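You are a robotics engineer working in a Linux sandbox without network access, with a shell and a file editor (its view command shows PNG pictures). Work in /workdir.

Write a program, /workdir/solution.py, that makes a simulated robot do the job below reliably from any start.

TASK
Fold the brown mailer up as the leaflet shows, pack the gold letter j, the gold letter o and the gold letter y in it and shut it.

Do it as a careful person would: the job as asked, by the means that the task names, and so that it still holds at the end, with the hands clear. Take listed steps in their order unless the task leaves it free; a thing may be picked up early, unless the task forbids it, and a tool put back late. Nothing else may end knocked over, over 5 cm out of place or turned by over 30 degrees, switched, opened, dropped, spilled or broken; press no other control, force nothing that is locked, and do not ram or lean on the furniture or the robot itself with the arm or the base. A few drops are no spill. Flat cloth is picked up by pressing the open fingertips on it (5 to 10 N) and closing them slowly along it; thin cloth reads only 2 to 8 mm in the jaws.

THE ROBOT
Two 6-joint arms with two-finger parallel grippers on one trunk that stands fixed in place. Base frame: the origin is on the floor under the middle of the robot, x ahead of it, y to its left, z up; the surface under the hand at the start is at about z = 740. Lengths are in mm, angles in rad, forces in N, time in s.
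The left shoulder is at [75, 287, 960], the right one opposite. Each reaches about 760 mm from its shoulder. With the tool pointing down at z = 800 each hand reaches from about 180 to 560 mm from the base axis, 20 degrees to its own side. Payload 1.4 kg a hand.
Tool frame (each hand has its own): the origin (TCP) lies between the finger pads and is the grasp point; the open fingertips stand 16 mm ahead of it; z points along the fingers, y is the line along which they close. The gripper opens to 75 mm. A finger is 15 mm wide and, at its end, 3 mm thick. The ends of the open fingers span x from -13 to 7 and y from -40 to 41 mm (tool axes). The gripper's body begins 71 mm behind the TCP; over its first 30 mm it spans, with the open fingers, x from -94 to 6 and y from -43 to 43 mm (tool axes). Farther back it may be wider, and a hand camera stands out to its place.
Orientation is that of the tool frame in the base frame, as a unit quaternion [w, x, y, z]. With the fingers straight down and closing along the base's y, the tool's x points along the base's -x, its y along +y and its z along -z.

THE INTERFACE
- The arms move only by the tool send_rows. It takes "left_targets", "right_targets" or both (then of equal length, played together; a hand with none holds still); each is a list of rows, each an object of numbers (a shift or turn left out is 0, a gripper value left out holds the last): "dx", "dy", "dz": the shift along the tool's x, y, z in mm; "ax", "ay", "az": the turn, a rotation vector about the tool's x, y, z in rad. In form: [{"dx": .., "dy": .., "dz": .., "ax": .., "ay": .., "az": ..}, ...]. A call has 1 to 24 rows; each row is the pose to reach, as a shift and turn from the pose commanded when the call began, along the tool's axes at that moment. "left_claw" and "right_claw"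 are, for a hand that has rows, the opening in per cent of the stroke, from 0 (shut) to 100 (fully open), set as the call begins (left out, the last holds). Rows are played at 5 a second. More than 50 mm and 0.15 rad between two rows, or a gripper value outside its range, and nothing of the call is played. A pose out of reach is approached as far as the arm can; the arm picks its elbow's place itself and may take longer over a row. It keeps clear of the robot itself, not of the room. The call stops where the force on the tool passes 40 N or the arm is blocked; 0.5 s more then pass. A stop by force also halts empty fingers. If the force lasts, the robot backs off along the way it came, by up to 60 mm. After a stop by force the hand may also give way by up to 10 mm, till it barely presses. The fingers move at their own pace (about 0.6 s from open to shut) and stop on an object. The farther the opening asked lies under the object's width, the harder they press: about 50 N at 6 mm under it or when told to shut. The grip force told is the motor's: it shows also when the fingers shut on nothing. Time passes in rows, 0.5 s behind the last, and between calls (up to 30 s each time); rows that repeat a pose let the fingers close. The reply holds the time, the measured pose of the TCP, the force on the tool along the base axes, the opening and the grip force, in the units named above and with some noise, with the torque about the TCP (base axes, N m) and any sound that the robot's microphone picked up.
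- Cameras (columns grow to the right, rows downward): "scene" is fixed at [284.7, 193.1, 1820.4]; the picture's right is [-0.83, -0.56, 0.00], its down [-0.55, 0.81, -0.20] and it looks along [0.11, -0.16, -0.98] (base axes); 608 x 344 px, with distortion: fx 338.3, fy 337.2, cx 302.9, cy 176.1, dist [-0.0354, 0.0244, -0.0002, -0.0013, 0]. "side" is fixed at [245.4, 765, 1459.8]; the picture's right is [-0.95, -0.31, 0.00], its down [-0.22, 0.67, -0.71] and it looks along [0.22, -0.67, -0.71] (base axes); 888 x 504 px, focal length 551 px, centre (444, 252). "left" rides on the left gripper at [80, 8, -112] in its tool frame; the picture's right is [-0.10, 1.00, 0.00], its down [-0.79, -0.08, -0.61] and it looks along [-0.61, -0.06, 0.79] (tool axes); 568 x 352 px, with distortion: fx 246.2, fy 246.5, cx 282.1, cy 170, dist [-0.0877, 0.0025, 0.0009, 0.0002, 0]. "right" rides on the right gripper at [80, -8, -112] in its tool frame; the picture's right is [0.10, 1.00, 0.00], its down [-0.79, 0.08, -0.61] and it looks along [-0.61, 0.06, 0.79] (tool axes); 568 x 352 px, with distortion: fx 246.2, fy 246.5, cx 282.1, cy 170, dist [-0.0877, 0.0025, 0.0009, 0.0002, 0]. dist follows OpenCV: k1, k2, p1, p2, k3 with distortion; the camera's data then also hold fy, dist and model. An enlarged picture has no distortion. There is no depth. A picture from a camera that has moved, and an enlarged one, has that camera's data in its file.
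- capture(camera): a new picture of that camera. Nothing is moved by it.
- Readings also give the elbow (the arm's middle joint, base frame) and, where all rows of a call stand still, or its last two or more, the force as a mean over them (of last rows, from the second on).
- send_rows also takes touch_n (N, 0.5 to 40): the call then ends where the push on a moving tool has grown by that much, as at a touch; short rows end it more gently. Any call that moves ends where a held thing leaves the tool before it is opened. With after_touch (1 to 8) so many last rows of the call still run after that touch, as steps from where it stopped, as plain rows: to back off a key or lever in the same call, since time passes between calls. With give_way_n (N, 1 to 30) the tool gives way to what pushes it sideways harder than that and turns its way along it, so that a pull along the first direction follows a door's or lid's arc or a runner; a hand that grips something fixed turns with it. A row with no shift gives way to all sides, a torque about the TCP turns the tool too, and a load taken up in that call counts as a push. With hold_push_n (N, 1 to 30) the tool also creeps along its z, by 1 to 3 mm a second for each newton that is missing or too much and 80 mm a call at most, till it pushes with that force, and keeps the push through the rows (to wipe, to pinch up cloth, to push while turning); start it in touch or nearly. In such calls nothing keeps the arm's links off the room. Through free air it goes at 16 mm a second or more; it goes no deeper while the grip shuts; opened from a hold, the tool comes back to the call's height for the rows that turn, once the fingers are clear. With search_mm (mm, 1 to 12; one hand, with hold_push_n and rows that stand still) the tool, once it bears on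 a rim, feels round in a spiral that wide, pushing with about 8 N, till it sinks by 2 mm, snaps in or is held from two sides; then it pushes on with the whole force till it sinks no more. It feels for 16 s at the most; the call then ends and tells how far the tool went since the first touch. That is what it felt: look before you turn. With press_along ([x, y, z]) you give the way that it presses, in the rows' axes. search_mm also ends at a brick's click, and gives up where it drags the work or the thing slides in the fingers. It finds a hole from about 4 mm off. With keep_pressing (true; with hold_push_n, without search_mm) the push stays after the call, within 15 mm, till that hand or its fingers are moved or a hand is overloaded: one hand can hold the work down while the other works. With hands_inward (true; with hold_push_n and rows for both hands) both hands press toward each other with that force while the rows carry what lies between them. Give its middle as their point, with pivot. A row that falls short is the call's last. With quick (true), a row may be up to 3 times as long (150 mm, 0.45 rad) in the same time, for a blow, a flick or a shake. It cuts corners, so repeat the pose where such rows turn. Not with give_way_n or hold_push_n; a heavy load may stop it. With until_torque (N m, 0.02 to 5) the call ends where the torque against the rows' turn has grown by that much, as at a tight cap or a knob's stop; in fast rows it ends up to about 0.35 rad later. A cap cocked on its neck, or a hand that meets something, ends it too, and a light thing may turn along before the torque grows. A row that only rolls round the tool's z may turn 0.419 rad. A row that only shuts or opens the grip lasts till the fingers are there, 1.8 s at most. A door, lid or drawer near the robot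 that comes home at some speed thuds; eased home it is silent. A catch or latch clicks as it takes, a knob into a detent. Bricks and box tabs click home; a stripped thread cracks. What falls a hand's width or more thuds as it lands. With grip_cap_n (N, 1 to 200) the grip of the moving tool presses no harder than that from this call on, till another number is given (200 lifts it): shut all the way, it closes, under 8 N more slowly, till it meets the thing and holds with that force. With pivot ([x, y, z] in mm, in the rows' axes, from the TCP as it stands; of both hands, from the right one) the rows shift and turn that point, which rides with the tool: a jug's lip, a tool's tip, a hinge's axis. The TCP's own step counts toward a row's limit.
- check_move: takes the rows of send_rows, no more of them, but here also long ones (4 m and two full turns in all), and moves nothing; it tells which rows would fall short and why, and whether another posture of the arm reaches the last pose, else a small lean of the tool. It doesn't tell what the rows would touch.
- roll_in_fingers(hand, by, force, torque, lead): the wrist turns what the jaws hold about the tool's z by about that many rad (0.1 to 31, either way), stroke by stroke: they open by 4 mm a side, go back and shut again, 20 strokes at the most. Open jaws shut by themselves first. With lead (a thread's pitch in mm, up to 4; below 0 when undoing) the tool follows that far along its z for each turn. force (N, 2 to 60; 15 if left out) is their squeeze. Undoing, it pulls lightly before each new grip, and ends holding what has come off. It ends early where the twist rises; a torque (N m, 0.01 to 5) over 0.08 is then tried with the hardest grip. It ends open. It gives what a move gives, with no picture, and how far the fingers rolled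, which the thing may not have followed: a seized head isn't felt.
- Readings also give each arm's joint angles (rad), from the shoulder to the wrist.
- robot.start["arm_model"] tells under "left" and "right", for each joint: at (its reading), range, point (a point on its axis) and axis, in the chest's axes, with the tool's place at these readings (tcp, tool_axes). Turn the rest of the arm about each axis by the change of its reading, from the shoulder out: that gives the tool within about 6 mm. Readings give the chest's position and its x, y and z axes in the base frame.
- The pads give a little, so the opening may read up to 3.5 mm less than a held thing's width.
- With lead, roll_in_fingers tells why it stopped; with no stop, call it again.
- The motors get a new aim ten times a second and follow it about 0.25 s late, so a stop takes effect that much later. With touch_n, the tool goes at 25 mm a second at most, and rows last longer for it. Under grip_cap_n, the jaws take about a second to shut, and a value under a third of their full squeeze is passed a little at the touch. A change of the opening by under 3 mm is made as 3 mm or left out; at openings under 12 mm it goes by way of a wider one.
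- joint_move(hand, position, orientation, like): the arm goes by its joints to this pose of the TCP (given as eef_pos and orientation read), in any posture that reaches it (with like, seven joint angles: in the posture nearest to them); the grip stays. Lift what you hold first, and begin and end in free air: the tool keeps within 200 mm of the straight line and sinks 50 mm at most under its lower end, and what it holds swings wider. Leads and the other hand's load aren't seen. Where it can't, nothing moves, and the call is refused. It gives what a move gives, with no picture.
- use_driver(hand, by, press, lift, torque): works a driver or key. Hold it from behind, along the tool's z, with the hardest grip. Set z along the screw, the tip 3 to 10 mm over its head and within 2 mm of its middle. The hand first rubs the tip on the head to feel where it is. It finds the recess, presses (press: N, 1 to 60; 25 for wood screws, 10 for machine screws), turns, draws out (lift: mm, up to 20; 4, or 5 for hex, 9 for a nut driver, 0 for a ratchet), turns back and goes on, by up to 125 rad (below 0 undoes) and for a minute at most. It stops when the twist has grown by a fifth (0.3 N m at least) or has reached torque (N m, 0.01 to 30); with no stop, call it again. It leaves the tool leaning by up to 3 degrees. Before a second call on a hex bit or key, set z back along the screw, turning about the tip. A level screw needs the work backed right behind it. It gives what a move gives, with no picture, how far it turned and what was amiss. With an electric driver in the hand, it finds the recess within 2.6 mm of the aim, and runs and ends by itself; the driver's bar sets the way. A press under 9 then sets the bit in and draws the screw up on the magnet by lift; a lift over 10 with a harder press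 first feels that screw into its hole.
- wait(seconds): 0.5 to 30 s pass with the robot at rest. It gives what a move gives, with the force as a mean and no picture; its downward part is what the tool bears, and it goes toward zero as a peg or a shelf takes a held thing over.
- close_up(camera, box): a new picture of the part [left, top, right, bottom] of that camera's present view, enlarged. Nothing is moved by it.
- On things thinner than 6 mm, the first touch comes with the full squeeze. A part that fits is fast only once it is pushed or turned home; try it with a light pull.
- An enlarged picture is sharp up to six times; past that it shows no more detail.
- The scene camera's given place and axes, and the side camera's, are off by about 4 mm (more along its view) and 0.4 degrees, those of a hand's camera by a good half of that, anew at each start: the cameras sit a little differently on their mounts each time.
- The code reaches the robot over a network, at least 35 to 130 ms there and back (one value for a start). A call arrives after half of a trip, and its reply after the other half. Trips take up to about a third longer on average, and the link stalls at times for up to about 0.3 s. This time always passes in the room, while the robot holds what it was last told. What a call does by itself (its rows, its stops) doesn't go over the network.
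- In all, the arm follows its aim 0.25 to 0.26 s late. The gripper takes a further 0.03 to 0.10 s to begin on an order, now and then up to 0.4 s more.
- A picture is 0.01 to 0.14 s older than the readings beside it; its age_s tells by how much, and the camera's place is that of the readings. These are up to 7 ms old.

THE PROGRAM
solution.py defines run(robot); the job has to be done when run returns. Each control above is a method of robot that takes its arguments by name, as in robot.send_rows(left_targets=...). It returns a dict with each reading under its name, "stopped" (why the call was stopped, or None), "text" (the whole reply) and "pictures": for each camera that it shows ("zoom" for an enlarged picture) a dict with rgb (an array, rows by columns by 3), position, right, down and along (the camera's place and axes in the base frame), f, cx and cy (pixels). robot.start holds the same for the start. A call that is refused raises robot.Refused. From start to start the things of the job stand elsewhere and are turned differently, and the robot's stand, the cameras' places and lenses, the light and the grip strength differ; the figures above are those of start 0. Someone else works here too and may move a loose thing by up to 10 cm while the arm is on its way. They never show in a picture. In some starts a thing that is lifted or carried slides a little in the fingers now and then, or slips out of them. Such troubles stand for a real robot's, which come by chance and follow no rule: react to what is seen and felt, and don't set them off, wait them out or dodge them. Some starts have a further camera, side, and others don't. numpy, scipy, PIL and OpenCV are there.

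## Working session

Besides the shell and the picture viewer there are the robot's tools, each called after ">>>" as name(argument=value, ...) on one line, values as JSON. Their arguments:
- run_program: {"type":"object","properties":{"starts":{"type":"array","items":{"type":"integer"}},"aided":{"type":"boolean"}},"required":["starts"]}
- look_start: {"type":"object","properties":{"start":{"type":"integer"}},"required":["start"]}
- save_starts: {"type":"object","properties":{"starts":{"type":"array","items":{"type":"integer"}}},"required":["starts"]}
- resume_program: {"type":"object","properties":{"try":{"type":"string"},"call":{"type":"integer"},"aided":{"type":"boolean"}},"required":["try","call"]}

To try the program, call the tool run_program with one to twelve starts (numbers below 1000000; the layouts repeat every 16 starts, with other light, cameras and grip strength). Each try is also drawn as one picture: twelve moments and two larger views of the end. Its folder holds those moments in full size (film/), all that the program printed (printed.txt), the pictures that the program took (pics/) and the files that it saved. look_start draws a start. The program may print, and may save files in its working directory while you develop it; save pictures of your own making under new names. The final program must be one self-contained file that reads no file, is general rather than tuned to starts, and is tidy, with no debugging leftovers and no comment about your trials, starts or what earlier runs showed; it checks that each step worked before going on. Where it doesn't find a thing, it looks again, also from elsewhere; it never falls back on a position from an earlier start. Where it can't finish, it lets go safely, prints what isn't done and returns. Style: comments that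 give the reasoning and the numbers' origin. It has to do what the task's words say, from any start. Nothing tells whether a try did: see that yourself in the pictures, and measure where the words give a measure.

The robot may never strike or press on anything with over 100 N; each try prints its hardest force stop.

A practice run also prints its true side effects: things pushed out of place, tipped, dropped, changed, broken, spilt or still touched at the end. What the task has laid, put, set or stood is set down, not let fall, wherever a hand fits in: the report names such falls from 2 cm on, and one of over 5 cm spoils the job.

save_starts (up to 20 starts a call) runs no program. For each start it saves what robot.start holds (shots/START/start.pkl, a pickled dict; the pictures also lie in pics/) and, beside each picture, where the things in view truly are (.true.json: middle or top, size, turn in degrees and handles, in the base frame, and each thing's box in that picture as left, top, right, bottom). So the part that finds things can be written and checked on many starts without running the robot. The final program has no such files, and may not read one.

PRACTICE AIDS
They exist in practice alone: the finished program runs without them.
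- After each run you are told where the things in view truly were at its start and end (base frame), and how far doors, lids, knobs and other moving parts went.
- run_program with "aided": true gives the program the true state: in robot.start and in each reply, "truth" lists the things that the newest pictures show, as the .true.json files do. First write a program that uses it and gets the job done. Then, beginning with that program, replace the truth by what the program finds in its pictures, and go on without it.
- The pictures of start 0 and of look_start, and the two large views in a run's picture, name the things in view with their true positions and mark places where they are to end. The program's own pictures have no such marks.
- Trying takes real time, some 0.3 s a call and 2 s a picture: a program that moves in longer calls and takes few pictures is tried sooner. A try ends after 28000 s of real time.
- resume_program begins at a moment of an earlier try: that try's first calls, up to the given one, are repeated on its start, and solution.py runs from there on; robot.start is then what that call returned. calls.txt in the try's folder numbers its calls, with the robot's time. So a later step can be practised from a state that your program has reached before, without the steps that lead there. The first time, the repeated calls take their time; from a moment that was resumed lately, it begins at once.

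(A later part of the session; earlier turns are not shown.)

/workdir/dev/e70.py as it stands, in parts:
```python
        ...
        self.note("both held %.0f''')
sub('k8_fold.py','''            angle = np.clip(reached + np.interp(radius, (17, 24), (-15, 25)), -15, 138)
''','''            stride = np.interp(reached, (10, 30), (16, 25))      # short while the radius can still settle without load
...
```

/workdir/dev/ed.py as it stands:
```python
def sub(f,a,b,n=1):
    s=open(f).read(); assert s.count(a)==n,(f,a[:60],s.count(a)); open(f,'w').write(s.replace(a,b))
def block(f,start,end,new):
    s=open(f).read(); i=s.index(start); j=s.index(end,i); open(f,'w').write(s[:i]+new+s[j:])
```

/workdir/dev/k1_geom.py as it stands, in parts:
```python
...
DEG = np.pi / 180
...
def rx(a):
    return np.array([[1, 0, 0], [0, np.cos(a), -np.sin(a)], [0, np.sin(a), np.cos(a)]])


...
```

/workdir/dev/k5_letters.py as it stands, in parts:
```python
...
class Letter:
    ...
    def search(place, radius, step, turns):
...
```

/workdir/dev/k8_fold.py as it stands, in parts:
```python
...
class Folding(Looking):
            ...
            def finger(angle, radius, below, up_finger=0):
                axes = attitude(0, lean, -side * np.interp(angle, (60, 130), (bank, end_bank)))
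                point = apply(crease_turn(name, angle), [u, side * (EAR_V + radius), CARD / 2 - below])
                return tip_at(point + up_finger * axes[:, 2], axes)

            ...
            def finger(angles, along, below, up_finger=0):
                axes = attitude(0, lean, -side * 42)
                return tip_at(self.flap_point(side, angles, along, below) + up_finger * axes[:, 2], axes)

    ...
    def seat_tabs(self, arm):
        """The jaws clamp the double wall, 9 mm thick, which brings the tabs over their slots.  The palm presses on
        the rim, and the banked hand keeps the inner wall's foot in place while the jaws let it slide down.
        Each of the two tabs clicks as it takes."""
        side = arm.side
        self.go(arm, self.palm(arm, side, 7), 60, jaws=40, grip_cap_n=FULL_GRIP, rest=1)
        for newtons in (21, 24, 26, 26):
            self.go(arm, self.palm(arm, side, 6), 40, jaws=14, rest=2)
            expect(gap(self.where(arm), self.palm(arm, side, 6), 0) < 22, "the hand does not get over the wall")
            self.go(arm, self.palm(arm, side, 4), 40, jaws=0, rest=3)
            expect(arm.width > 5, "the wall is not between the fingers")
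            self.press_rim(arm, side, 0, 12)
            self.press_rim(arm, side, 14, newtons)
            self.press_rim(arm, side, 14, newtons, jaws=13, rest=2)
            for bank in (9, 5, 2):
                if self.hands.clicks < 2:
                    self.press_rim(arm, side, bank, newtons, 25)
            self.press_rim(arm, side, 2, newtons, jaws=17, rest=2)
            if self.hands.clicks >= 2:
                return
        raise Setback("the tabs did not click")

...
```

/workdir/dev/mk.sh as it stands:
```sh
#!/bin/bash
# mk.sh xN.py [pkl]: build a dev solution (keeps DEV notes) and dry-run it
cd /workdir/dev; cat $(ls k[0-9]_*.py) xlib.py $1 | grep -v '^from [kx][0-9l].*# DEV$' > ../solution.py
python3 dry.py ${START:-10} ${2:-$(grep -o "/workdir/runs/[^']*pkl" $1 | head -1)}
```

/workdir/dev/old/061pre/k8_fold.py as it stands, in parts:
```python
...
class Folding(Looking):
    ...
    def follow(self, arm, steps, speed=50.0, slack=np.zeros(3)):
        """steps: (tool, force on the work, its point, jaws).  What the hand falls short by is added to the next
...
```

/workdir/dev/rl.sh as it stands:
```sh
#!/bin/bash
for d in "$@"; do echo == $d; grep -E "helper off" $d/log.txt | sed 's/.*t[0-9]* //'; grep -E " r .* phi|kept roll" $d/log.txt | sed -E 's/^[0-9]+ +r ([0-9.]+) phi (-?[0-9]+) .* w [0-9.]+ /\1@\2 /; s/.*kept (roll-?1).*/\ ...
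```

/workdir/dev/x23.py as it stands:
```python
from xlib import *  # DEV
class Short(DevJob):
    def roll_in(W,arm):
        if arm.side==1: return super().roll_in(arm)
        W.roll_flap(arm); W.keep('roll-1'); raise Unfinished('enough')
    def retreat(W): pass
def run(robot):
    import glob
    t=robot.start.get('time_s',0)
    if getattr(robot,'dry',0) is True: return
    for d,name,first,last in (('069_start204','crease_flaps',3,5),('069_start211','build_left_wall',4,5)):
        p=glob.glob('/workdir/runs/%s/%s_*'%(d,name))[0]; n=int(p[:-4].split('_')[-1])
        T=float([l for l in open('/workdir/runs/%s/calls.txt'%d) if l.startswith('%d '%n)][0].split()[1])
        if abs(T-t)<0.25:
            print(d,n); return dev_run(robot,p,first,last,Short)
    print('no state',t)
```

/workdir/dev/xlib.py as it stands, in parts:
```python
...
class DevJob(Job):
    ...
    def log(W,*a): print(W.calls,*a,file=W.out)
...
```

>>> resume_program(try="069_start211", call=363, aided=true)

```text
start 211: the program ran to its end; ended at 693 s after 21 calls; force stops 0; side effects: joy box right inner is still touched; joy box left side is still touched; joy box left inner is still touched; picture: runs/072_start211/film.png
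truly, at the start (base frame, mm): brown mailer middle [337.0, 221.0, 741.0], turned -90.0 degrees; gold letter j middle [444.0, -96.0, 757.0], turned -35.0 degrees; brown mailer inside top [341.0, 221.0, 743.0], turned -90.0 degrees; gold letter o middle [393.0, -168.0, 757.0], turned -35.0 degrees; gold letter y middle [343.0, -240.0, 757.0], turned -35.0 degrees; order board middle [393.0, -168.0, 744.0], turned -35.0 degrees; brown mailer right inner wall middle [338.0, 4.0, 741.0], turned to 0.0 degrees (shut 90.0, open 0.0); brown mailer front wall middle [239.0, 221.0, 741.0], turned to 0.0 degrees (shut 90.0, open 0.0); brown mailer right front ear middle [240.0, 98.0, 741.0], turned to -0.0 degrees (shut 90.0, open 0.0); brown mailer right wall top middle [338.0, 44.0, 741.0], turned to 0.0 degrees (shut 90.0, open 0.0); brown mailer right outer wall middle [338.0, 85.0, 741.0], turned to 0.0 degrees (shut 90.0, open 0.0); brown mailer back wall middle [437.0, 222.0, 741.0], turned to -0.0 degrees (shut 90.0, open 0.0); brown mailer right back ear middle [436.0, 99.0, 741.0], turned to 0.0 degrees (shut 90.0, open 0.0); brown mailer left front ear middle [239.0, 343.0, 741.0], turned to -0.0 degrees (shut 90.0, open 0.0); brown mailer left outer wall middle [337.0, 357.0, 741.0], turned to 0.0 degrees (shut 90.0, open 0.0); brown mailer left back ear middle [435.0, 344.0, 741.0], turned to 0.0 degrees (shut 90.0, open 0.0)
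truly, at the end (base frame, mm): brown mailer middle [371.0, 177.0, 742.0], turned -68.0 degrees; gold letter j middle [444.0, -96.0, 757.0], turned -35.0 degrees; brown mailer inside top [375.0, 178.0, 743.0], turned -68.0 degrees; gold letter o middle [393.0, -168.0, 757.0], turned -35.0 degrees; gold letter y middle [343.0, -240.0, 757.0], turned -35.0 degrees; brown mailer left front ear middle [301.0, 251.0, 780.0], turned to 89.5 degrees (shut 90.0, open 0.0); brown mailer left inner wall middle [336.0, 262.0, 780.0], turned to 91.1 degrees (shut 90.0, open 0.0); brown mailer left outer wall middle [334.0, 268.0, 779.0], turned to 89.6 degrees (shut 90.0, open 0.0); brown mailer right front ear middle [373.0, 75.0, 780.0], turned to 89.5 degrees (shut 90.0, open 0.0); brown mailer right outer wall middle [408.0, 85.0, 779.0], turned to 89.4 degrees (shut 90.0, open 0.0); brown mailer right wall top middle [408.0, 86.0, 820.0], turned to 28.0 degrees (shut 90.0, open 0.0); brown mailer right inner wall middle [401.0, 103.0, 790.0], turned to 125.7 degrees (shut 90.0, open 0.0); brown mailer left wall top middle [335.0, 265.0, 817.0], turned to 89.3 degrees (shut 90.0, open 0.0); brown mailer left back ear middle [369.0, 279.0, 780.0], turned to 89.5 degrees (shut 90.0, open 0.0); brown mailer right back ear middle [441.0, 103.0, 780.0], turned to 89.5 degrees (shut 90.0, open 0.0); brown mailer front wall middle [311.0, 152.0, 779.0], turned to 85.5 degrees (shut 90.0, open 0.0)
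truly, parts that move: brown mailer right inner wall turns from 90 (shut) to 0 (open) degrees: 0 at the start, 0 to 125.7 on the way, 125.7 at the end; brown mailer front wall turns from 90 (shut) to 0 (open) degrees: 0 at the start, 0 to 86.8 on the way, 85.5 at the end; brown mailer right front ear turns from 90 (shut) to 0 (open) degrees: -0 at the start, -0 to 90.1 on the way, 89.5 at the end; brown mailer right wall top turns from 90 (shut) to 0 (open) degrees: 0 at the start, 0 to 33.6 on the way, 28 at the end; brown mailer right outer wall turns from 90 (shut) to 0 (open) degrees: 0 at the start, 0 to 90.3 on the way, 89.4 at the end; brown mailer back wall turns from 90 (shut) to 0 (open) degrees: -0 at the start, -0 to 86.2 on the way, 85.2 at the end; brown mailer right back ear turns from 90 (shut) to 0 (open) degrees: 0 at the start, 0 to 90.2 on the way, 89.5 at the end; brown mailer left front ear turns from 90 (shut) to 0 (open) degrees: -0 at the start, -0 to 90 on the way, 89.5 at the end
069_start211 363
STOPPED 384 build_right_wall Unfinished('enough')
```

```bash
cd /workdir; dev/rl.sh runs/072_start211; grep -E " r .* phi|^[0-9]+ up" runs/072_start211/log.txt | cut -c1-140
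```

```text
== runs/072_start211
23.1@-23 Ri=19 Rt=1 Ro=80;22.8@-13 Rt=1 Ri=19 Ro=82;24.2@-3 Ri=19 Rt=1 Ro=84;33.1@18 Ri=21 Rt=2 Ro=88;34.8@42 Rt=9 Ri=34 Ro=90;35.5@65 Rt=24 Ri=46 Ro=90;33.2@94 Rt=34 Ri=75 Ro=90;32.1@131 Rt=28 Ro=87 Ri=113;34.9@150 Ro=89 Rt=28 Ri=126;roll-1
0
375 up r [ -21. -112.   64.] F [-2. -1. -0.] w 6.5 box[382. 178.  23.] t0 Rt=1 Ri=19 Ro=78
376  r 23.1 phi -23 r [ -24. -129.   88.] F [-0. -1. -0.] w 44.5 Ri=19 Rt=1 Ro=80
377  r 22.8 phi -13 r [ -23. -125.   89.] F [ 1. -1. -1.] w 44.5 Rt=1 Ri=19 Ro=82
378  r 24.2 phi -3 r [ -23. -121.   91.] F [ 1. -1. -0.] w 44.5 Ri=19 Rt=1 Ro=84
379  r 33.1 phi 18 r [ -21. -109.   98.] F [-1. -1.  0.] w 44.5 Ri=21 Rt=2 Ro=88
380  r 34.8 phi 42 r [-22. -97.  93.] F [-1. -3.  1.] w 44.5 Rt=9 Ri=34 Ro=90
381  r 35.5 phi 65 r [-22. -88.  83.] F [ 0. -2.  3.] w 44.5 Rt=24 Ri=46 Ro=90
382  r 33.2 phi 94 r [-22. -87.  66.] F [2. 0. 5.] w 44.5 Rt=34 Ri=75 Ro=90
383  r 32.1 phi 131 r [-22. -96.  49.] F [0. 1. 3.] w 44.5 Rt=28 Ro=87 Ri=113
384  r 34.9 phi 150 r [ -24. -104.   41.] F [-0.  1.  1.] w 44.5 Ro=89 Rt=28 Ri=126
```

```bash
cd /workdir && cat > dev/t18.py <<'EOF'
import re,sys,glob
for d in sorted(sum([glob.glob(a) for a in sys.argv[1:]],[])):
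    rows={'l':[],'r':[]}
    for l in open(d+'/log.txt'):
        m=re.match(r'\d+ +r ([\d.]+) phi (-?\d+) ([lr]) ',l)
        if m:
            t=re.search(r'[LR]t=(-?\d+)',l); i=re.search(r'[LR]i=(-?\d+)',l)
            rows[m[3]].append('%.0f@%s(%s/%s)'%(float(m[1]),m[2],t and t[1],i and i[1]))
    for h in 'r' if len(sys.argv)<9 else 'lr': print(d[5:],h,' '.join(rows[h][:10]))
EOF
python3 dev/t18.py 'runs/060_*' 'runs/069_*'; sed -n '/^def pressed/,/^def /p' dev/k4_arm.py
```

```text
060_start149 r 19@-11(1/17) 22@2(1/17) 32@31(7/27) 34@59(26/42) 33@88(63/41) 33@122(98/41) 32@133(98/48)
060_start159 r 21@-10(1/17) 27@18(2/19) 36@47(13/38) 36@72(36/44) 34@108(79/42) 32@142(98/50)
060_start160 r 20@-8(1/18) 23@14(1/19) 33@41(10/35) 34@68(28/46) 34@100(66/46) 33@132(92/48) 35@140(98/50)
060_start161 r 20@-12(1/18) 21@2(1/18) 34@31(6/25) 36@57(21/43) 35@84(52/44) 34@122(98/41) 32@134(98/50)
060_start162 r 20@-11(1/18) 24@8(1/19) 35@39(9/33) 36@65(24/46) 34@93(43/60) 33@129(75/64) 34@142(81/68)
060_start163 r 20@-8(2/20) 29@18(2/20) 34@46(12/37) 34@72(34/46) 34@106(78/43) 32@135(98/48) 33@136(98/49)
060_start167 r 20@-10(1/17) 26@14(2/18) 30@39(11/34) 34@67(34/41) 34@98(71/40) 34@130(98/42) 34@134(98/45)
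060_start168 r 19@-12(1/17) 24@4(1/18) 30@31(8/29) 32@59(24/42) 32@86(53/44) 33@122(95/40) 32@131(98/43)
060_start169 r 20@-8(1/17) 26@19(2/18) 30@46(12/34) 31@69(33/41) 33@103(76/39) 32@126(97/41) 32@134(97/47)
060_start171 r 20@-8(1/18) 25@19(1/18) 30@45(11/33) 31@70(33/42) 34@101(76/39) 33@127(98/42) 35@133(98/48)
060_start172 r 21@-9(1/18) 24@16(1/18) 32@43(10/32) 34@70(29/44) 34@100(67/43) 33@129(98/44) 33@132(98/47)
060_start173 r 21@-12(0/16) 22@11(1/17) 33@35(10/31) 35@63(31/41) 34@96(72/41) 33@128(98/43) 33@136(98/50)
069_start200 r 24@-26(1/18) 24@-8(1/18) 38@24(3/22) 40@51(14/42) 38@76(24/66) 32@117(21/117) 32@146(20/136)
069_start204 r 
069_start206 r 23@-25(1/18) 25@-5(1/19) 37@28(4/24) 38@56(16/45) 35@81(21/73) 32@124(18/123) 32@145(17/137)
069_start208 r 24@-25(1/18) 28@-3(1/19) 36@29(5/25) 38@59(18/44) 36@86(29/67) 33@125(27/112) 34@149(25/130)
069_start209 r 24@-20(1/18) 27@3(1/19) 38@36(7/29) 39@63(24/46) 37@93(55/52) 33@127(83/58) 32@140(88/60)
069_start211 r 24@-23(1/19) 24@-2(1/19) 37@31(5/25) 39@59(17/46) 35@89(21/81) 31@124(19/118) 34@148(17/136)
069_start212 r 24@-27(1/18) 25@-5(1/19) 34@27(5/25) 35@54(16/44) 34@81(48/47) 33@118(89/45) 31@139(98/51)
069_start213 r 23@-26(1/17) 24@-10(1/17) 34@20(3/20) 35@45(14/38) 35@75(45/42) 34@112(90/38) 30@137(98/49)
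069_start214 r 24@-25(1/17) 24@-6(1/18) 37@25(4/24) 37@53(16/44) 37@80(42/49) 34@122(90/46) 32@141(98/52)
069_start215 r 23@-27(0/16) 24@-11(1/17) 33@19(4/22) 34@46(15/40) 34@74(45/42) 36@113(89/38) 32@136(98/48)
069_start216 r 22@-22(1/18) 24@-4(1/18) 36@25(5/26) 36@50(16/44) 35@77(44/48) 35@118(85/47) 34@145(97/56)
069_start220 r 
def pressed(side, tool, force, point):
    """The pose to command so that the soft arm, held at tool, pushes with force at point.  Each joint is led
    by its torque over its stiffness, so the hand neither drifts nor tilts under the load."""
    q = inverse(side, tool)[0]
    here = forward(side, q)
    local = apply(inv(here), point)
    torques = np.array([(apply(forward(side, q + 1e-5 * step), local) - point) @ force / 1e-2 for step in np.eye(6)])
    give = torques / STIFFNESS
    lead = untwist(inv(here) @ forward(side, q + give))
    # An arm that is about 100 mm or 0.3 rad short of its command counts as blocked: at long reach press less.
    give /= max(1, np.linalg.norm(lead[:3]) / 88, np.linalg.norm(lead[3:]) / 0.26)
    return forward(side, q + give) @ inv(here) @ tool


class Arm:
    """One arm's readings, its last command, and the errors that turn either into a true pose."""

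    def __init__(self, hand, first_reply):
        self.hand, self.side = hand, 1 if hand == "left" else -1
        self.errors = ERROR_MEAN.copy()
        self.sightings = []
        self.adrift = True                 # whether the commanded pose is known only roughly
        self.take(first_reply)
        self.command = self.read.copy()
        self.mount = inv(self.read) @ camera_pose(first_reply["pictures"][hand])

    def take(self, reply):
        self.read = pose(reply[self.hand + "_eef_pos"], from_quaternion(reply[self.hand + "_orientation"]))
        self.force = np.array(reply[self.hand + "_wrist_force"], float)  # DEV
        self.width = reply[self.hand + "_width"]

    @property
    def tool(self):
        return true_tool(self.side, self.errors, self.read)

    @property
    def aim(self):
        return true_tool(self.side, self.errors, self.command)

    def reading_for(self, tool):
        """The inverse of true_tool.  The errors change slowly with the pose, so a few corrections do."""
        read = tool
        for _ in range(4):
            read = twist(untwist(tool @ inv(true_tool(self.side, self.errors, read)) @ read))
        return read

    def margin(self, tool):
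        """Room to the nearest limit: of a joint in rad, or of the beam in units of 150 mm."""
        read = self.reading_for(tool)
        return min(inverse(self.side, read)[1], beam_clearance(self.side, read) / 150)

    def swing_path(self, here, there):
        """Poses after here up to there, evenly spaced in the joints, so that none is out of range."""
        first, last = (inverse(self.side, self.reading_for(tool))[0] for tool in (here, there))
        shares = np.linspace(0, 1, int(np.abs(last - first).max() / 0.25) + 2)[1:-1]
        reads = [forward(self.side, first + share * (last - first)) for share in shares]
        return [true_tool(self.side, self.errors, read) for read in reads] + [there]

    def camera(self, picture, errors=None):
        """True pose of the hand's camera when it took the picture."""
        errors = self.errors if errors is None else errors
        return true_tool(self.side, errors, camera_pose(picture) @ inv(self.mount)) @ self.mount @ twist(errors[14:])

    def add_sighting(self, photo, box, fit):
        """Refit the errors to all views of the mailer so far.  It lies at box; the photo shows it as in fit."""
        scatter = np.diag([0.55, 0.55, 0.45, 0.0015, 0.0015, 0.0015]) ** 2      # play in the joints
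        weight = np.linalg.cholesky(np.linalg.inv(np.linalg.inv(fit.information) + scatter)).T
        self.sightings.append((photo.picture, box, inv(fit.box) @ photo.camera, weight))

        def misfit(x):
            errors = ERROR_MEAN + x * ERROR_SPREAD
            return np.concatenate([x] + [weight @ untwist(seen @ inv(self.camera(picture, errors)) @ box)
                                         for picture, box, seen, weight in self.sightings])

        so_far = (self.errors - ERROR_MEAN) / ERROR_SPREAD
        found = least_squares(misfit, so_far, loss="soft_l1", f_scale=2.5, max_nfev=6)
        self.errors = ERROR_MEAN + found.x * ERROR_SPREAD


# --------------------------------------------------------------------------
# The calls that move the arms.
# --------------------------------------------------------------------------

class Unfinished(Exception):
    """A step did not work and cannot be made good."""


class Setback(Exception):
    """A step went wrong, but may be done again."""


def expect(condition, trouble):
```

```bash
cd /workdir/dev && cat > e72.py <<'EOF'
from ed import *
block('k8_fold.py','''            if radius < 19:      # too near''','''            slack = self.follow(arm, [(finger(spot, 44, bank)''','''            angle = np.clip(reached + np.interp(radius, (17, 22), (-15, 25)), -15, 138)
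            turn = rx(side * angle * DEG)
            if radius < 19:      # too near the creases: ease off, so that the fingertip can slide outward again
                slack = slack * [1, 0, 1]
            else:                # along the card no shortfall is made up for, or the finger would overshoot and return
                slack = slack - turn[:, 2] * (slack @ turn[:, 2])
            spot = top + turn @ [0, 0, np.clip(radius + 2.5, 26 + side, 27 + side + angle / 11)]
            bank = np.interp(angle, (24, 57, 97, 138), (24, 20, 20, 14))
            newtons = np.interp(angle, (5, 24, 57, 97, 138), (1, 3, 6, 6, 4))
            force = newtons * turn @ [0, -side, np.interp(angle, (24, 57), (0.25, 0.45))]      # partly outward
''')
EOF
python3 e72.py; sed -n '/slack, angle = np.zeros/,/raise Setback("the flap does not roll/p' k8_fold.py; ./mk.sh x23.py 2>&1 | tail -2
```

```text
        slack, angle = np.zeros(3), 0
        for _ in range(24):
            tip = (apply(self.where(arm), [0, -side * 23.5, FINGERTIP]) - top) * [0, -side, 1]
            radius, reached = np.linalg.norm(tip), np.degrees(np.arctan2(tip[1], tip[2]))
            self.note(" r %.1f phi %.0f" % (radius, reached), *flap(side))  # DEV
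            if angle > 132:      # from the vertical: the inner wall now hangs between the fingers
                return
            angle = np.clip(reached + np.interp(radius, (17, 22), (-15, 25)), -15, 138)
            turn = rx(side * angle * DEG)
            if radius < 19:      # too near the creases: ease off, so that the fingertip can slide outward again
                slack = slack * [1, 0, 1]
            else:                # along the card no shortfall is made up for, or the finger would overshoot and return
                slack = slack - turn[:, 2] * (slack @ turn[:, 2])
            spot = top + turn @ [0, 0, np.clip(radius + 2.5, 26 + side, 27 + side + angle / 11)]
            bank = np.interp(angle, (24, 57, 97, 138), (24, 20, 20, 14))
            newtons = np.interp(angle, (5, 24, 57, 97, 138), (1, 3, 6, 6, 4))
            force = newtons * turn @ [0, -side, np.interp(angle, (24, 57), (0.25, 0.45))]      # partly outward
            slack = self.follow(arm, [(finger(spot, 44, bank), force, spot, None)], slack=slack)
        raise Setback("the flap does not roll over")
dry ok, calls 0
```

```bash
cd /workdir/dev && cat > e73.py <<'EOF'
from ed import *
sub('k8_fold.py','(17, 22), (-15, 25)','(17, 24), (-15, 25)')
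sub('k8_fold.py','''            else:                # along the card no shortfall is made up for, or the finger would overshoot and return
''','''            elif radius > 22:      # far enough out: to make up for more would overshoot, and then drag inward
''')
EOF
python3 e73.py; ./mk.sh x23.py 2>&1 | tail -2
```

```text
dry ok, calls 0
```

>>> resume_program(try="069_start211", call=363, aided=true)

```text
start 211: the program ran to its end; ended at 691 s after 19 calls; force stops 0; side effects: joy box right inner is still touched; joy box left side is still touched; joy box left inner is still touched; picture: runs/073_start211/film.png
truly, at the start (base frame, mm): brown mailer middle [337.0, 221.0, 741.0], turned -90.0 degrees; gold letter j middle [444.0, -96.0, 757.0], turned -35.0 degrees; brown mailer inside top [341.0, 221.0, 743.0], turned -90.0 degrees; gold letter o middle [393.0, -168.0, 757.0], turned -35.0 degrees; gold letter y middle [343.0, -240.0, 757.0], turned -35.0 degrees; order board middle [393.0, -168.0, 744.0], turned -35.0 degrees; brown mailer right inner wall middle [338.0, 4.0, 741.0], turned to 0.0 degrees (shut 90.0, open 0.0); brown mailer front wall middle [239.0, 221.0, 741.0], turned to 0.0 degrees (shut 90.0, open 0.0); brown mailer right front ear middle [240.0, 98.0, 741.0], turned to -0.0 degrees (shut 90.0, open 0.0); brown mailer right wall top middle [338.0, 44.0, 741.0], turned to 0.0 degrees (shut 90.0, open 0.0); brown mailer right outer wall middle [338.0, 85.0, 741.0], turned to 0.0 degrees (shut 90.0, open 0.0); brown mailer back wall middle [437.0, 222.0, 741.0], turned to -0.0 degrees (shut 90.0, open 0.0); brown mailer right back ear middle [436.0, 99.0, 741.0], turned to 0.0 degrees (shut 90.0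, open 0.0); brown mailer left front ear middle [239.0, 343.0, 741.0], turned to -0.0 degrees (shut 90.0, open 0.0); brown mailer left outer wall middle [337.0, 357.0, 741.0], turned to 0.0 degrees (shut 90.0, open 0.0); brown mailer left back ear middle [435.0, 344.0, 741.0], turned to 0.0 degrees (shut 90.0, open 0.0)
truly, at the end (base frame, mm): brown mailer middle [370.0, 181.0, 742.0], turned -68.0 degrees; gold letter j middle [444.0, -96.0, 757.0], turned -35.0 degrees; brown mailer inside top [374.0, 182.0, 743.0], turned -68.0 degrees; gold letter o middle [393.0, -168.0, 757.0], turned -35.0 degrees; gold letter y middle [343.0, -240.0, 757.0], turned -35.0 degrees; brown mailer left front ear middle [300.0, 254.0, 780.0], turned to 89.6 degrees (shut 90.0, open 0.0); brown mailer left inner wall middle [335.0, 265.0, 780.0], turned to 90.9 degrees (shut 90.0, open 0.0); brown mailer left outer wall middle [333.0, 271.0, 779.0], turned to 90.0 degrees (shut 90.0, open 0.0); brown mailer right front ear middle [372.0, 78.0, 780.0], turned to 89.4 degrees (shut 90.0, open 0.0); brown mailer right wall top middle [407.0, 91.0, 816.0], turned to 93.9 degrees (shut 90.0, open 0.0); brown mailer right outer wall middle [408.0, 89.0, 779.0], turned to 88.8 degrees (shut 90.0, open 0.0); brown mailer right inner wall middle [397.0, 115.0, 786.0], turned to 50.6 degrees (shut 90.0, open 0.0); brown mailer left wall top middle [334.0, 268.0, 817.0], turned to 89.5 degrees (shut 90.0, open 0.0); brown mailer left back ear middle [368.0, 283.0, 780.0], turned to 89.6 degrees (shut 90.0, open 0.0); brown mailer right back ear middle [440.0, 107.0, 780.0], turned to 89.6 degrees (shut 90.0, open 0.0); brown mailer front wall middle [310.0, 156.0, 779.0], turned to 85.3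 degrees (shut 90.0, open 0.0)
truly, parts that move: brown mailer right inner wall turns from 90 (shut) to 0 (open) degrees: 0 at the start, 0 to 50.6 on the way, 50.6 at the end; brown mailer front wall turns from 90 (shut) to 0 (open) degrees: 0 at the start, 0 to 86.8 on the way, 85.3 at the end; brown mailer right front ear turns from 90 (shut) to 0 (open) degrees: -0 at the start, -0 to 95.4 on the way, 89.4 at the end; brown mailer right wall top turns from 90 (shut) to 0 (open) degrees: 0 at the start, 0 to 93.9 on the way, 93.9 at the end; brown mailer right outer wall turns from 90 (shut) to 0 (open) degrees: 0 at the start, 0 to 90.7 on the way, 88.8 at the end; brown mailer back wall turns from 90 (shut) to 0 (open) degrees: -0 at the start, -0 to 86.2 on the way, 85 at the end; brown mailer right back ear turns from 90 (shut) to 0 (open) degrees: 0 at the start, 0 to 94.9 on the way, 89.6 at the end; brown mailer left front ear turns from 90 (shut) to 0 (open) degrees: -0 at the start, -0 to 90 on the way, 89.6 at the end
069_start211 363
STOPPED 382 build_right_wall Unfinished('enough')
```

```bash
cd /workdir; python3 dev/t18.py 'runs/073*'
```

```text
073_start211 r 23@-23(1/19) 22@-5(1/19) 27@15(2/20) 32@44(11/35) 35@70(32/44) 37@101(69/43) 37@129(93/45) 38@136(94/51)
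```

>>> resume_program(try="069_start204", call=252, aided=true)

```text
start 204: the program ran to its end; ended at 764 s after 161 calls; force stops 2, the hardest at 40 N; side effects: none; picture: runs/074_start204/film.png
truly, at the start (base frame, mm): brown mailer middle [412.0, 170.0, 741.0], turned -68.0 degrees; gold letter j middle [549.0, -147.0, 757.0], turned -92.0 degrees; brown mailer inside top [416.0, 171.0, 743.0], turned -68.0 degrees; gold letter o middle [462.0, -144.0, 757.0], turned -92.0 degrees; gold letter y middle [374.0, -140.0, 757.0], turned -92.0 degrees; brown mailer front wall middle [321.0, 132.0, 741.0], turned to 0.0 degrees (shut 90.0, open 0.0); brown mailer right front ear middle [369.0, 19.0, 741.0], turned to -0.0 degrees (shut 90.0, open 0.0); brown mailer left front ear middle [275.0, 246.0, 741.0], turned to -0.0 degrees (shut 90.0, open 0.0); brown mailer right outer wall middle [464.0, 44.0, 741.0], turned to 0.0 degrees (shut 90.0, open 0.0); brown mailer left outer wall middle [360.0, 296.0, 741.0], turned to 0.0 degrees (shut 90.0, open 0.0); brown mailer right wall top middle [480.0, 6.0, 741.0], turned to 0.0 degrees (shut 90.0, open 0.0); brown mailer back wall middle [504.0, 208.0, 741.0], turned to -0.0 degrees (shut 90.0, open 0.0); brown mailer left wall top middle [345.0, 333.0, 741.0], turned to 0.0 degrees (shut 90.0, open 0.0); brown mailer right inner wall middle [495.0, -31.0, 741.0], turned to 0.0 degrees (shut 90.0, open 0.0); brown mailer right back ear middle [549.0, 94.0, 741.0], turned to 0.0 degrees (shut 90.0, open 0.0); brown mailer left back ear middle [456.0, 320.0, 741.0], turned to 0.0 degrees (shut 90.0, open 0.0)
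truly, at the end (base frame, mm): brown mailer middle [324.0, 285.0, 784.0], turned -104.0 degrees; gold letter j middle [549.0, -147.0, 757.0], turned -92.0 degrees; brown mailer inside top [328.0, 284.0, 782.0], turned -104.0 degrees; gold letter o middle [482.0, -165.0, 757.0], turned -91.0 degrees; gold letter y middle [374.0, -140.0, 757.0], turned -92.0 degrees; brown mailer left front ear middle [334.0, 383.0, 859.0], turned to 85.2 degrees (shut 90.0, open 0.0); brown mailer front wall middle [284.0, 295.0, 863.0], turned to 52.4 degrees (shut 90.0, open 0.0); brown mailer left wall top middle [399.0, 421.0, 826.0], turned to 35.2 degrees (shut 90.0, open 0.0); brown mailer left outer wall middle [372.0, 401.0, 804.0], turned to 46.7 degrees (shut 90.0, open 0.0); brown mailer left inner wall middle [407.0, 388.0, 843.0], turned to 65.3 degrees (shut 90.0, open 0.0); brown mailer left back ear middle [426.0, 361.0, 769.0], turned to 83.7 degrees (shut 90.0, open 0.0); brown mailer right front ear middle [276.0, 180.0, 860.0], turned to 48.0 degrees (shut 90.0, open 0.0); brown mailer back wall middle [404.0, 265.0, 741.0], turned to 43.1 degrees (shut 90.0, open 0.0)
truly, parts that move: brown mailer front wall turns from 90 (shut) to 0 (open) degrees: 0 at the start, 0 to 92.2 on the way, 52.4 at the end; brown mailer right front ear turns from 90 (shut) to 0 (open) degrees: -0 at the start, -0 to 101.9 on the way, 48 at the end; brown mailer left front ear turns from 90 (shut) to 0 (open) degrees: -0 at the start, -0 to 90.9 on the way, 85.2 at the end; brown mailer right outer wall turns from 90 (shut) to 0 (open) degrees: 0 at the start, 0 to 18 on the way, 16.4 at the end; brown mailer left outer wall turns from 90 (shut) to 0 (open) degrees: 0 at the start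, 0 to 90.4 on the way, 46.7 at the end; brown mailer right wall top turns from 90 (shut) to 0 (open) degrees: 0 at the start, 0 to 0.9 on the way, 0.7 at the end; brown mailer back wall turns from 90 (shut) to 0 (open) degrees: -0 at the start, -0.1 to 87.8 on the way, 43.1 at the end; brown mailer left wall top turns from 90 (shut) to 0 (open) degrees: 0 at the start, -0.7 to 73.4 on the way, 35.2 at the end
069_start204 252
Setback in raising front and back and locking the left wall: the tabs did not click.
STOPPED 413 build_left_wall Unfinished('the mailer cannot be made out')
```

```bash
cd /workdir; dev/rl.sh runs/074*
```

```text
== runs/074_start204
F=88 B=86 Lid=0
27.8@-14 Lt=0 Li=19 Lo=83;29.6@11 Lt=1 Li=19 Lo=90;32.3@36 Lt=12 Li=37 Lo=90;39.5@63 Lt=29 Li=44 Lo=90;38.1@90 Lt=55 Li=47 Lo=90;38.9@115 Lt=56 Li=73 Lo=90;41.1@130 Lt=52 Lo=89 Li=91;roll1
4
```

```bash
cd /workdir && grep -E "seat|\*" runs/074_start204/log.txt | cut -c1-130 | head -50; echo; grep -E "seat|\*" runs/069_start208/log.txt | cut -c1-130 | sed -n 1,60p
```

```text
348 seat b0 N12 j l [14. 94. 22.] bank -0 F [-11.   3.  29.] w 8.2 90.4 56.4 123.0 t0
349 seat b14 N21 j l [22. 82. 19.] bank 5 F [-8. 17. 30.] w 10.8 90.4 57.7 121.9 t0
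350  * | stopped in row 2 (left hand): the force on the tool passed its limit at 40 N (the readings are from after the stop); the 
352 seat b14 N21 j13 l [26. 83. 16.] bank 8 F [-5.  1. 23.] w 14.8 90.3 59.3 120.3 t0
353  * | stopped in row 3 (left hand): the held thing left the tool; the commanded pose is now the measured one ['seat_tabs', 'pre
355 seat b9 N21 j l [28. 79. 18.] bank 4 F [-1. -2. 14.] w 12.9 90.3 59.2 119.8 t0
356 seat b5 N21 j l [28. 77. 18.] bank 1 F [-2. -6. 18.] w 12.6 90.1 59.6 117.4 t0
357 seat b2 N21 j l [29. 77. 18.] bank -2 F [-2. -5. 16.] w 12.5 90.1 60.0 117.1 t0
358 seat b2 N21 j17 l [29. 75. 18.] bank -2 F [-2. -6. 16.] w 16.2 89.8 60.6 112.9 t0
361 seat b0 N12 j l [14. 85. 18.] bank -2 F [-7. -4. 21.] w 8.6 90.2 62.1 117.7 t0
362 seat b14 N24 j l [17. 82. 14.] bank 5 F [-8. 14. 27.] w 9.8 90.4 63.7 116.1 t0
363  * | stopped in row 1 (left hand): the force on the tool passed its limit at 40 N (the readings are from after the stop); the 
365 seat b14 N24 j13 l [23. 83. 16.] bank 8 F [-6.  3. 26.] w 14.6 90.3 63.9 115.9 t0
366  * | stopped in row 3 (left hand): the held thing left the tool; the commanded pose is now the measured one ['seat_tabs', 'pre
368 seat b9 N24 j l [26. 80. 17.] bank 5 F [-5. -1. 23.] w 12.7 90.2 62.2 116.4 t0
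369 seat b5 N24 j l [26. 79. 17.] bank 2 F [-5. -6. 24.] w 12.5 90.0 62.8 114.3 t0
370 seat b2 N24 j l [27. 79. 17.] bank -1 F [-4. -4. 22.] w 12.5 89.9 63.4 113.3 t0
371 seat b2 N24 j17 l [27. 77. 17.] bank -2 F [-3. -5. 18.] w 17.2 89.6 64.7 107.9 t0
374 seat b0 N12 j l [16. 87. 17.] bank -2 F [-5. -3. 18.] w 8.6 90.1 64.9 115.0 t0
375 seat b14 N26 j l [19. 84. 13.] bank 5 F [-12.  16.  31.] w 9.6 90.4 66.5 113.5 t0
376 seat b14 N26 j13 l [22. 86. 14.] bank 8 F [-7.  4. 28.] w 14.6 90.3 69.2 110.8 t0
377  * | stopped in row 3 (left hand): the held thing left the tool; the commanded pose is now the measured one ['seat_tabs', 'pre
379 seat b9 N26 j l [25. 84. 16.] bank 5 F [-7. -2. 27.] w 12.7 90.1 65.8 113.4 t0
380 seat b5 N26 j l [25. 83. 16.] bank 2 F [-5. -4. 24.] w 12.5 89.9 66.3 111.2 t0
381 seat b2 N26 j l [26. 83. 16.] bank -1 F [-4. -5. 24.] w 12.5 89.8 66.7 110.1 t0
382 seat b2 N26 j17 l [26. 80. 16.] bank -2 F [-4. -5. 21.] w 17.3 89.5 68.7 104.0 t0
385 seat b0 N12 j l [16. 87. 16.] bank -2 F [-6. -2. 18.] w 8.7 89.9 69.4 110.7 t0
386 seat b14 N26 j l [19. 84. 12.] bank 5 F [-9. 16. 27.] w 9.6 90.4 71.0 109.1 t0
387 seat b14 N26 j13 l [22. 85. 15.] bank 8 F [-6.  5. 27.] w 15.1 90.4 68.6 110.2 t0
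388  * | stopped in row 3 (left hand): the held thing left the tool; the commanded pose is now the measured one ['seat_tabs', 'pre
390 seat b9 N26 j l [25. 84. 16.] bank 5 F [-5. -2. 25.] w 12.7 90.0 67.0 111.8 t0
391 seat b5 N26 j l [26. 83. 16.] bank 3 F [-4. -6. 24.] w 12.5 89.9 67.2 110.3 t0
392 seat b2 N26 j l [26. 83. 16.] bank -1 F [-4. -4. 21.] w 12.5 89.8 67.7 109.2 t0
393 seat b2 N26 j17 l [26. 81. 16.] bank -1 F [-2. -3. 17.] w 17.3 89.5 71.4 101.5 t0

320 seat b0 N12 j l [17. 92. 21.] bank -1 F [-8.  1. 22.] w 8.4 90.0 68.9 111.2 t0
321 seat b14 N21 j l [27. 80. 21.] bank 5 F [-6. 13. 26.] w 10.8 90.4 71.7 108.3 t0
322  * | stopped in row 2 (left hand): the force on the tool passed its limit at 40 N (the readings are from after the stop); the 
324 seat b14 N21 j13 l [28. 81. 16.] bank 5 F [-6. 11. 22.] w 11.3 90.4 64.0 115.8 t0
325 seat b9 N21 j l [30. 82. 17.] bank 4 F [-2. -0. 17.] w 13.6 90.0 66.3 112.3 t0
326 seat b5 N21 j l [30. 80. 18.] bank 2 F [-1. -5. 16.] w 13.2 89.8 67.3 109.6 t0
327 seat b2 N21 j l [30. 80. 18.] bank -1 F [-2. -5. 14.] w 13.2 89.8 67.6 108.7 t0
328 seat b2 N21 j17 l [30. 79. 18.] bank -2 F [-1. -4. 13.] w 17.1 89.5 70.1 103.0 t0
331 seat b0 N12 j l [16. 89. 17.] bank -2 F [-6. -2. 19.] w 8.8 90.0 69.5 110.5 t0
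332 seat b14 N24 j l [19. 86. 13.] bank 6 F [-9. 15. 27.] w 10.6 90.4 71.7 108.4 t0
333 seat b14 N24 j13 l [23. 88. 16.] bank 10 F [-5.  3. 24.] w 15.5 90.3 69.8 110.2 t0
334  * | stopped in row 3 (left hand): the held thing left the tool; the commanded pose is now the measured one ['seat_tabs', 'pre
336 seat b9 N24 j l [28. 85. 17.] bank 6 F [-2. -2. 21.] w 12.8 90.0 68.2 111.0 t0
337 seat b5 N24 j l [28. 84. 17.] bank 4 F [-1. -5. 20.] w 12.5 89.8 69.4 108.5 t0
338 seat b2 N24 j l [28. 83. 17.] bank 0 F [-2. -5. 19.] w 12.3 89.7 69.8 108.1 t0
339 seat b2 N24 j17 l [29. 81. 17.] bank -0 F [-1. -4. 19.] w 16.9 89.7 69.9 107.9 t0
342 seat b0 N12 j l [16. 90. 16.] bank -1 F [-6. -2. 18.] w 8.7 90.0 69.2 110.8 t0
343 seat b14 N26 j l [19. 86. 11.] bank 6 F [-7. 14. 28.] w 10.6 90.4 71.4 108.7 t0
344  * heard: click, click |  
344 seat b14 N26 j13 l [23. 89. 15.] bank 11 F [-5.  3. 28.] w 16.3 90.3 79.7 100.6 t0
345 seat b2 N26 j17 l [25. 85. 15.] bank 1 F [-2. -4. 21.] w 16.6 89.6 82.1 97.3 t0
346 seat b5 N31 j l [25. 85. 14.] bank 2 F [-4. -1. 24.] w 16.9 89.7 86.9 93.5 t0
347 seat b-2 N31 j l [23. 86. 13.] bank -2 F [ 0. -4. 21.] w 16.3 89.5 87.7 91.8 t0
348 seat b4 N31 j l [25. 86. 14.] bank 1 F [-4.  1. 24.] w 17.1 89.9 88.9 91.2 t0
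381 seat b0 N12 j r [ 16. -95.  23.] bank -0 F [-4. -3. 15.] w 8.2 90.4 58.1 121.4 t0
382 seat b14 N21 j r [ 26. -81.  21.] bank 3 F [-6. -9. 20.] w 9.5 90.4 59.7 120.0 t0
383  * | stopped in row 2 (right hand): the force on the tool passed its limit at 40 N (the readings are from after the stop); the
385  * | stopped in row 3 (right hand): the held thing left the tool; the commanded pose is now the measured one ['seat_tabs', 'pr
387 seat b14 N21 j13 r [ 28. -87.  11.] bank 8 F [-2. -4. 16.] w 15.4 90.3 71.4 108.7 t0
388 seat b9 N21 j r [ 30. -86.  12.] bank 6 F [ 0.  0. 17.] w 13.2 90.3 72.1 108.0 t0
389  * | stopped in row 3 (right hand): the held thing left the tool; the commanded pose is now the measured one ['seat_tabs', 'pr
391 seat b5 N21 j r [ 32. -86.  12.] bank 3 F [-1. -1. 17.] w 12.5 90.3 75.5 103.7 t0
392  * heard: click, click |  
392 seat b2 N21 j r [ 33. -86.  12.] bank 1 F [-1.  1. 16.] w 12.2 89.6 80.3 99.1 t0
393 seat b2 N21 j17 r [ 32. -84.  13.] bank 0 F [-1.  1. 16.] w 17.2 89.7 80.3 99.1 t0
413 seat b5 N31 j l [  17. -100.   11.] bank 5 F [-6.  2. 28.] w 16.8 89.7 94.8 85.5 t1
414 seat b-2 N31 j l [  17. -101.   11.] bank -0 F [-5.  3. 27.] w 17.1 89.7 94.8 85.5 t6
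415 seat b4 N31 j l [  18. -100.   12.] bank 4 F [-4.  3. 27.] w 16.8 89.7 94.9 85.5 t2
591  * | stopped in row 3 (left hand): the held thing left the tool; the commanded pose is now the measured one ['shut_lid', 'foll
593  * | stopped in row 3 (left hand): the held thing left the tool; the commanded pose is now the measured one ['shut_lid', 'foll
```

```bash
cd /workdir/dev && cat > e74.py <<'EOF'
from ed import *
sub('k8_fold.py','''                slack = slack - turn[:, 2] * (slack @ turn[:, 2])
''','''                slack = slack - turn[:, 2] * max(slack @ turn[:, 2], 0)
''')
sub('k8_fold.py','''            elif radius > 22:      # far enough out: to make up for more would overshoot, and then drag inward
''','''            elif radius > 22:      # far enough out: an outward correction would overshoot when the joints reverse
''')
sub('k8_fold.py','''        for newtons in (21, 24, 26, 26):
''','''        for newtons in (21, 24, 26, 28, 30, 31, 31, 31):      # a rim that is not yet level gains some degrees each time
''')
EOF
python3 e74.py; sed -i 's/    def retreat(W): pass/    def retreat(W):\n        if W.stage!="build_right_wall": super().retreat()/' x23.py; ./mk.sh x23.py 2>&1 | tail -2
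```

```text
dry ok, calls 0
```

>>> resume_program(try="069_start204", call=252, aided=true)

```text
start 204: the program ran to its end; ended at 728 s after 137 calls; force stops 1, the hardest at 40 N; side effects: joy box right inner is still touched; joy box left side is still touched; joy box left inner is still touched; picture: runs/075_start204/film.png
truly, at the start (base frame, mm): brown mailer middle [412.0, 170.0, 741.0], turned -68.0 degrees; gold letter j middle [549.0, -147.0, 757.0], turned -92.0 degrees; brown mailer inside top [416.0, 171.0, 743.0], turned -68.0 degrees; gold letter o middle [462.0, -144.0, 757.0], turned -92.0 degrees; gold letter y middle [374.0, -140.0, 757.0], turned -92.0 degrees; brown mailer front wall middle [321.0, 132.0, 741.0], turned to 0.0 degrees (shut 90.0, open 0.0); brown mailer right front ear middle [369.0, 19.0, 741.0], turned to -0.0 degrees (shut 90.0, open 0.0); brown mailer left front ear middle [275.0, 246.0, 741.0], turned to -0.0 degrees (shut 90.0, open 0.0); brown mailer right outer wall middle [464.0, 44.0, 741.0], turned to 0.0 degrees (shut 90.0, open 0.0); brown mailer left outer wall middle [360.0, 296.0, 741.0], turned to 0.0 degrees (shut 90.0, open 0.0); brown mailer right wall top middle [480.0, 6.0, 741.0], turned to 0.0 degrees (shut 90.0, open 0.0); brown mailer back wall middle [504.0, 208.0, 741.0], turned to -0.0 degrees (shut 90.0, open 0.0); brown mailer left wall top middle [345.0, 333.0, 741.0], turned to 0.0 degrees (shut 90.0, open 0.0); brown mailer right inner wall middle [495.0, -31.0, 741.0], turned to 0.0 degrees (shut 90.0, open 0.0); brown mailer right back ear middle [549.0, 94.0, 741.0], turned to 0.0 degrees (shut 90.0, open 0.0); brown mailer left back ear middle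 [456.0, 320.0, 741.0], turned to 0.0 degrees (shut 90.0, open 0.0)
truly, at the end (base frame, mm): brown mailer middle [384.0, 184.0, 742.0], turned -68.0 degrees; gold letter j middle [549.0, -147.0, 757.0], turned -92.0 degrees; brown mailer inside top [388.0, 186.0, 743.0], turned -68.0 degrees; gold letter o middle [462.0, -144.0, 757.0], turned -92.0 degrees; gold letter y middle [374.0, -140.0, 757.0], turned -92.0 degrees; brown mailer left front ear middle [315.0, 259.0, 779.0], turned to 89.5 degrees (shut 90.0, open 0.0); brown mailer left outer wall middle [347.0, 275.0, 779.0], turned to 89.6 degrees (shut 90.0, open 0.0); brown mailer left inner wall middle [350.0, 269.0, 780.0], turned to 90.4 degrees (shut 90.0, open 0.0); brown mailer right front ear middle [387.0, 82.0, 779.0], turned to 89.4 degrees (shut 90.0, open 0.0); brown mailer right wall top middle [420.0, 95.0, 816.0], turned to 97.7 degrees (shut 90.0, open 0.0); brown mailer right outer wall middle [422.0, 93.0, 779.0], turned to 89.0 degrees (shut 90.0, open 0.0); brown mailer right inner wall middle [412.0, 117.0, 785.0], turned to 50.2 degrees (shut 90.0, open 0.0); brown mailer left wall top middle [348.0, 272.0, 817.0], turned to 90.0 degrees (shut 90.0, open 0.0); brown mailer left back ear middle [382.0, 286.0, 779.0], turned to 89.5 degrees (shut 90.0, open 0.0); brown mailer right back ear middle [454.0, 110.0, 779.0], turned to 89.4 degrees (shut 90.0, open 0.0); brown mailer front wall middle [325.0, 160.0, 779.0], turned to 86.4 degrees (shut 90.0, open 0.0)
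truly, parts that move: brown mailer front wall turns from 90 (shut) to 0 (open) degrees: 0 at the start, -0.1 to 92.2 on the way, 86.4 at the end; brown mailer right front ear turns from 90 (shut) to 0 (open) degrees: -0 at the start, -0 to 107.4 on the way, 89.4 at the end; brown mailer left front ear turns from 90 (shut) to 0 (open) degrees: -0 at the start, -0 to 91 on the way, 89.5 at the end; brown mailer right outer wall turns from 90 (shut) to 0 (open) degrees: 0 at the start, 0 to 90.3 on the way, 89 at the end; brown mailer left outer wall turns from 90 (shut) to 0 (open) degrees: 0 at the start, 0 to 90.4 on the way, 89.6 at the end; brown mailer right wall top turns from 90 (shut) to 0 (open) degrees: 0 at the start, 0 to 97.7 on the way, 97.7 at the end; brown mailer back wall turns from 90 (shut) to 0 (open) degrees: -0 at the start, -0 to 87.8 on the way, 86 at the end; brown mailer left wall top turns from 90 (shut) to 0 (open) degrees: 0 at the start, -0.7 to 96.9 on the way, 90 at the end
069_start204 252
STOPPED 389 build_right_wall Unfinished('enough')
```

>>> resume_program(try="069_start211", call=363, aided=true)

```text
start 211: the program ran to its end; ended at 691 s after 19 calls; force stops 0; side effects: joy box right inner is still touched; joy box left side is still touched; joy box left inner is still touched; picture: runs/076_start211/film.png
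truly, at the start (base frame, mm): brown mailer middle [337.0, 221.0, 741.0], turned -90.0 degrees; gold letter j middle [444.0, -96.0, 757.0], turned -35.0 degrees; brown mailer inside top [341.0, 221.0, 743.0], turned -90.0 degrees; gold letter o middle [393.0, -168.0, 757.0], turned -35.0 degrees; gold letter y middle [343.0, -240.0, 757.0], turned -35.0 degrees; order board middle [393.0, -168.0, 744.0], turned -35.0 degrees; brown mailer right inner wall middle [338.0, 4.0, 741.0], turned to 0.0 degrees (shut 90.0, open 0.0); brown mailer front wall middle [239.0, 221.0, 741.0], turned to 0.0 degrees (shut 90.0, open 0.0); brown mailer right front ear middle [240.0, 98.0, 741.0], turned to -0.0 degrees (shut 90.0, open 0.0); brown mailer right wall top middle [338.0, 44.0, 741.0], turned to 0.0 degrees (shut 90.0, open 0.0); brown mailer right outer wall middle [338.0, 85.0, 741.0], turned to 0.0 degrees (shut 90.0, open 0.0); brown mailer back wall middle [437.0, 222.0, 741.0], turned to -0.0 degrees (shut 90.0, open 0.0); brown mailer right back ear middle [436.0, 99.0, 741.0], turned to 0.0 degrees (shut 90.0, open 0.0); brown mailer left front ear middle [239.0, 343.0, 741.0], turned to -0.0 degrees (shut 90.0, open 0.0); brown mailer left outer wall middle [337.0, 357.0, 741.0], turned to 0.0 degrees (shut 90.0, open 0.0); brown mailer left back ear middle [435.0, 344.0, 741.0], turned to 0.0 degrees (shut 90.0, open 0.0)
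truly, at the end (base frame, mm): brown mailer middle [370.0, 182.0, 742.0], turned -67.0 degrees; gold letter j middle [444.0, -96.0, 757.0], turned -35.0 degrees; brown mailer inside top [374.0, 183.0, 743.0], turned -67.0 degrees; gold letter o middle [393.0, -168.0, 757.0], turned -35.0 degrees; gold letter y middle [343.0, -240.0, 757.0], turned -35.0 degrees; brown mailer left front ear middle [300.0, 256.0, 780.0], turned to 89.6 degrees (shut 90.0, open 0.0); brown mailer left inner wall middle [335.0, 267.0, 780.0], turned to 90.9 degrees (shut 90.0, open 0.0); brown mailer left outer wall middle [332.0, 273.0, 779.0], turned to 90.0 degrees (shut 90.0, open 0.0); brown mailer right wall top middle [407.0, 93.0, 816.0], turned to 94.7 degrees (shut 90.0, open 0.0); brown mailer right front ear middle [373.0, 80.0, 780.0], turned to 89.4 degrees (shut 90.0, open 0.0); brown mailer right outer wall middle [408.0, 90.0, 779.0], turned to 88.8 degrees (shut 90.0, open 0.0); brown mailer left wall top middle [334.0, 269.0, 817.0], turned to 89.5 degrees (shut 90.0, open 0.0); brown mailer right inner wall middle [397.0, 117.0, 787.0], turned to 48.5 degrees (shut 90.0, open 0.0); brown mailer left back ear middle [368.0, 284.0, 780.0], turned to 89.6 degrees (shut 90.0, open 0.0); brown mailer right back ear middle [441.0, 108.0, 780.0], turned to 89.4 degrees (shut 90.0, open 0.0); brown mailer front wall middle [310.0, 157.0, 779.0], turned to 85.4 degrees (shut 90.0, open 0.0)
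truly, parts that move: brown mailer right inner wall turns from 90 (shut) to 0 (open) degrees: 0 at the start, 0 to 48.5 on the way, 48.5 at the end; brown mailer front wall turns from 90 (shut) to 0 (open) degrees: 0 at the start, 0 to 86.8 on the way, 85.4 at the end; brown mailer right front ear turns from 90 (shut) to 0 (open) degrees: -0 at the start, -0 to 94.4 on the way, 89.4 at the end; brown mailer right wall top turns from 90 (shut) to 0 (open) degrees: 0 at the start, 0 to 94.7 on the way, 94.7 at the end; brown mailer right outer wall turns from 90 (shut) to 0 (open) degrees: 0 at the start, 0 to 90.6 on the way, 88.8 at the end; brown mailer back wall turns from 90 (shut) to 0 (open) degrees: -0 at the start, -0 to 86.2 on the way, 85.1 at the end; brown mailer right back ear turns from 90 (shut) to 0 (open) degrees: 0 at the start, 0 to 93.9 on the way, 89.4 at the end; brown mailer left front ear turns from 90 (shut) to 0 (open) degrees: -0 at the start, -0 to 90 on the way, 89.6 at the end
069_start211 363
STOPPED 382 build_right_wall Unfinished('enough')
```

```bash
cd /workdir; dev/rl.sh runs/075* runs/076*
```

```text
== runs/075_start204
F=88 B=86 Lid=0
27.1@-16 Lt=0 Li=19 Lo=83;29.2@9 Lt=1 Li=19 Lo=90;30.4@32 Lt=12 Li=36 Lo=90;40.2@60 Lt=27 Li=43 Lo=90;36.7@85 Lt=44 Li=53 Lo=90;33.3@121 Lt=80 Lo=87 Li=52;35.0@138 Lt=85 Lo=88 Li=64;roll1
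25.3@-23 Ri=18 Rt=1 Ro=80;25.6@2 Ri=19 Rt=2 Ro=86;32.9@32 Rt=7 Ri=28 Ro=90;34.4@58 Rt=20 Ri=44 Ro=90;33.8@84 Rt=48 Ri=46 Ro=90;32.9@121 Rt=89 Ro=88 Ri=46;32.7@138 Rt=98 Ro=89 Ri=50;roll-1
1
== runs/076_start211
22.6@-24 Ri=19 Rt=1 Ro=80;22.4@-8 Rt=1 Ri=19 Ro=83;26.0@7 Ri=19 Rt=1 Ro=86;32.0@38 Rt=8 Ri=30 Ro=90;34.1@67 Rt=26 Ri=45 Ro=91;33.7@98 Rt=65 Ro=91 Ri=45;31.3@127 Rt=94 Ro=89 Ri=46;30.9@133 Rt=95 Ro=89 Ri=48;roll-1
0
```

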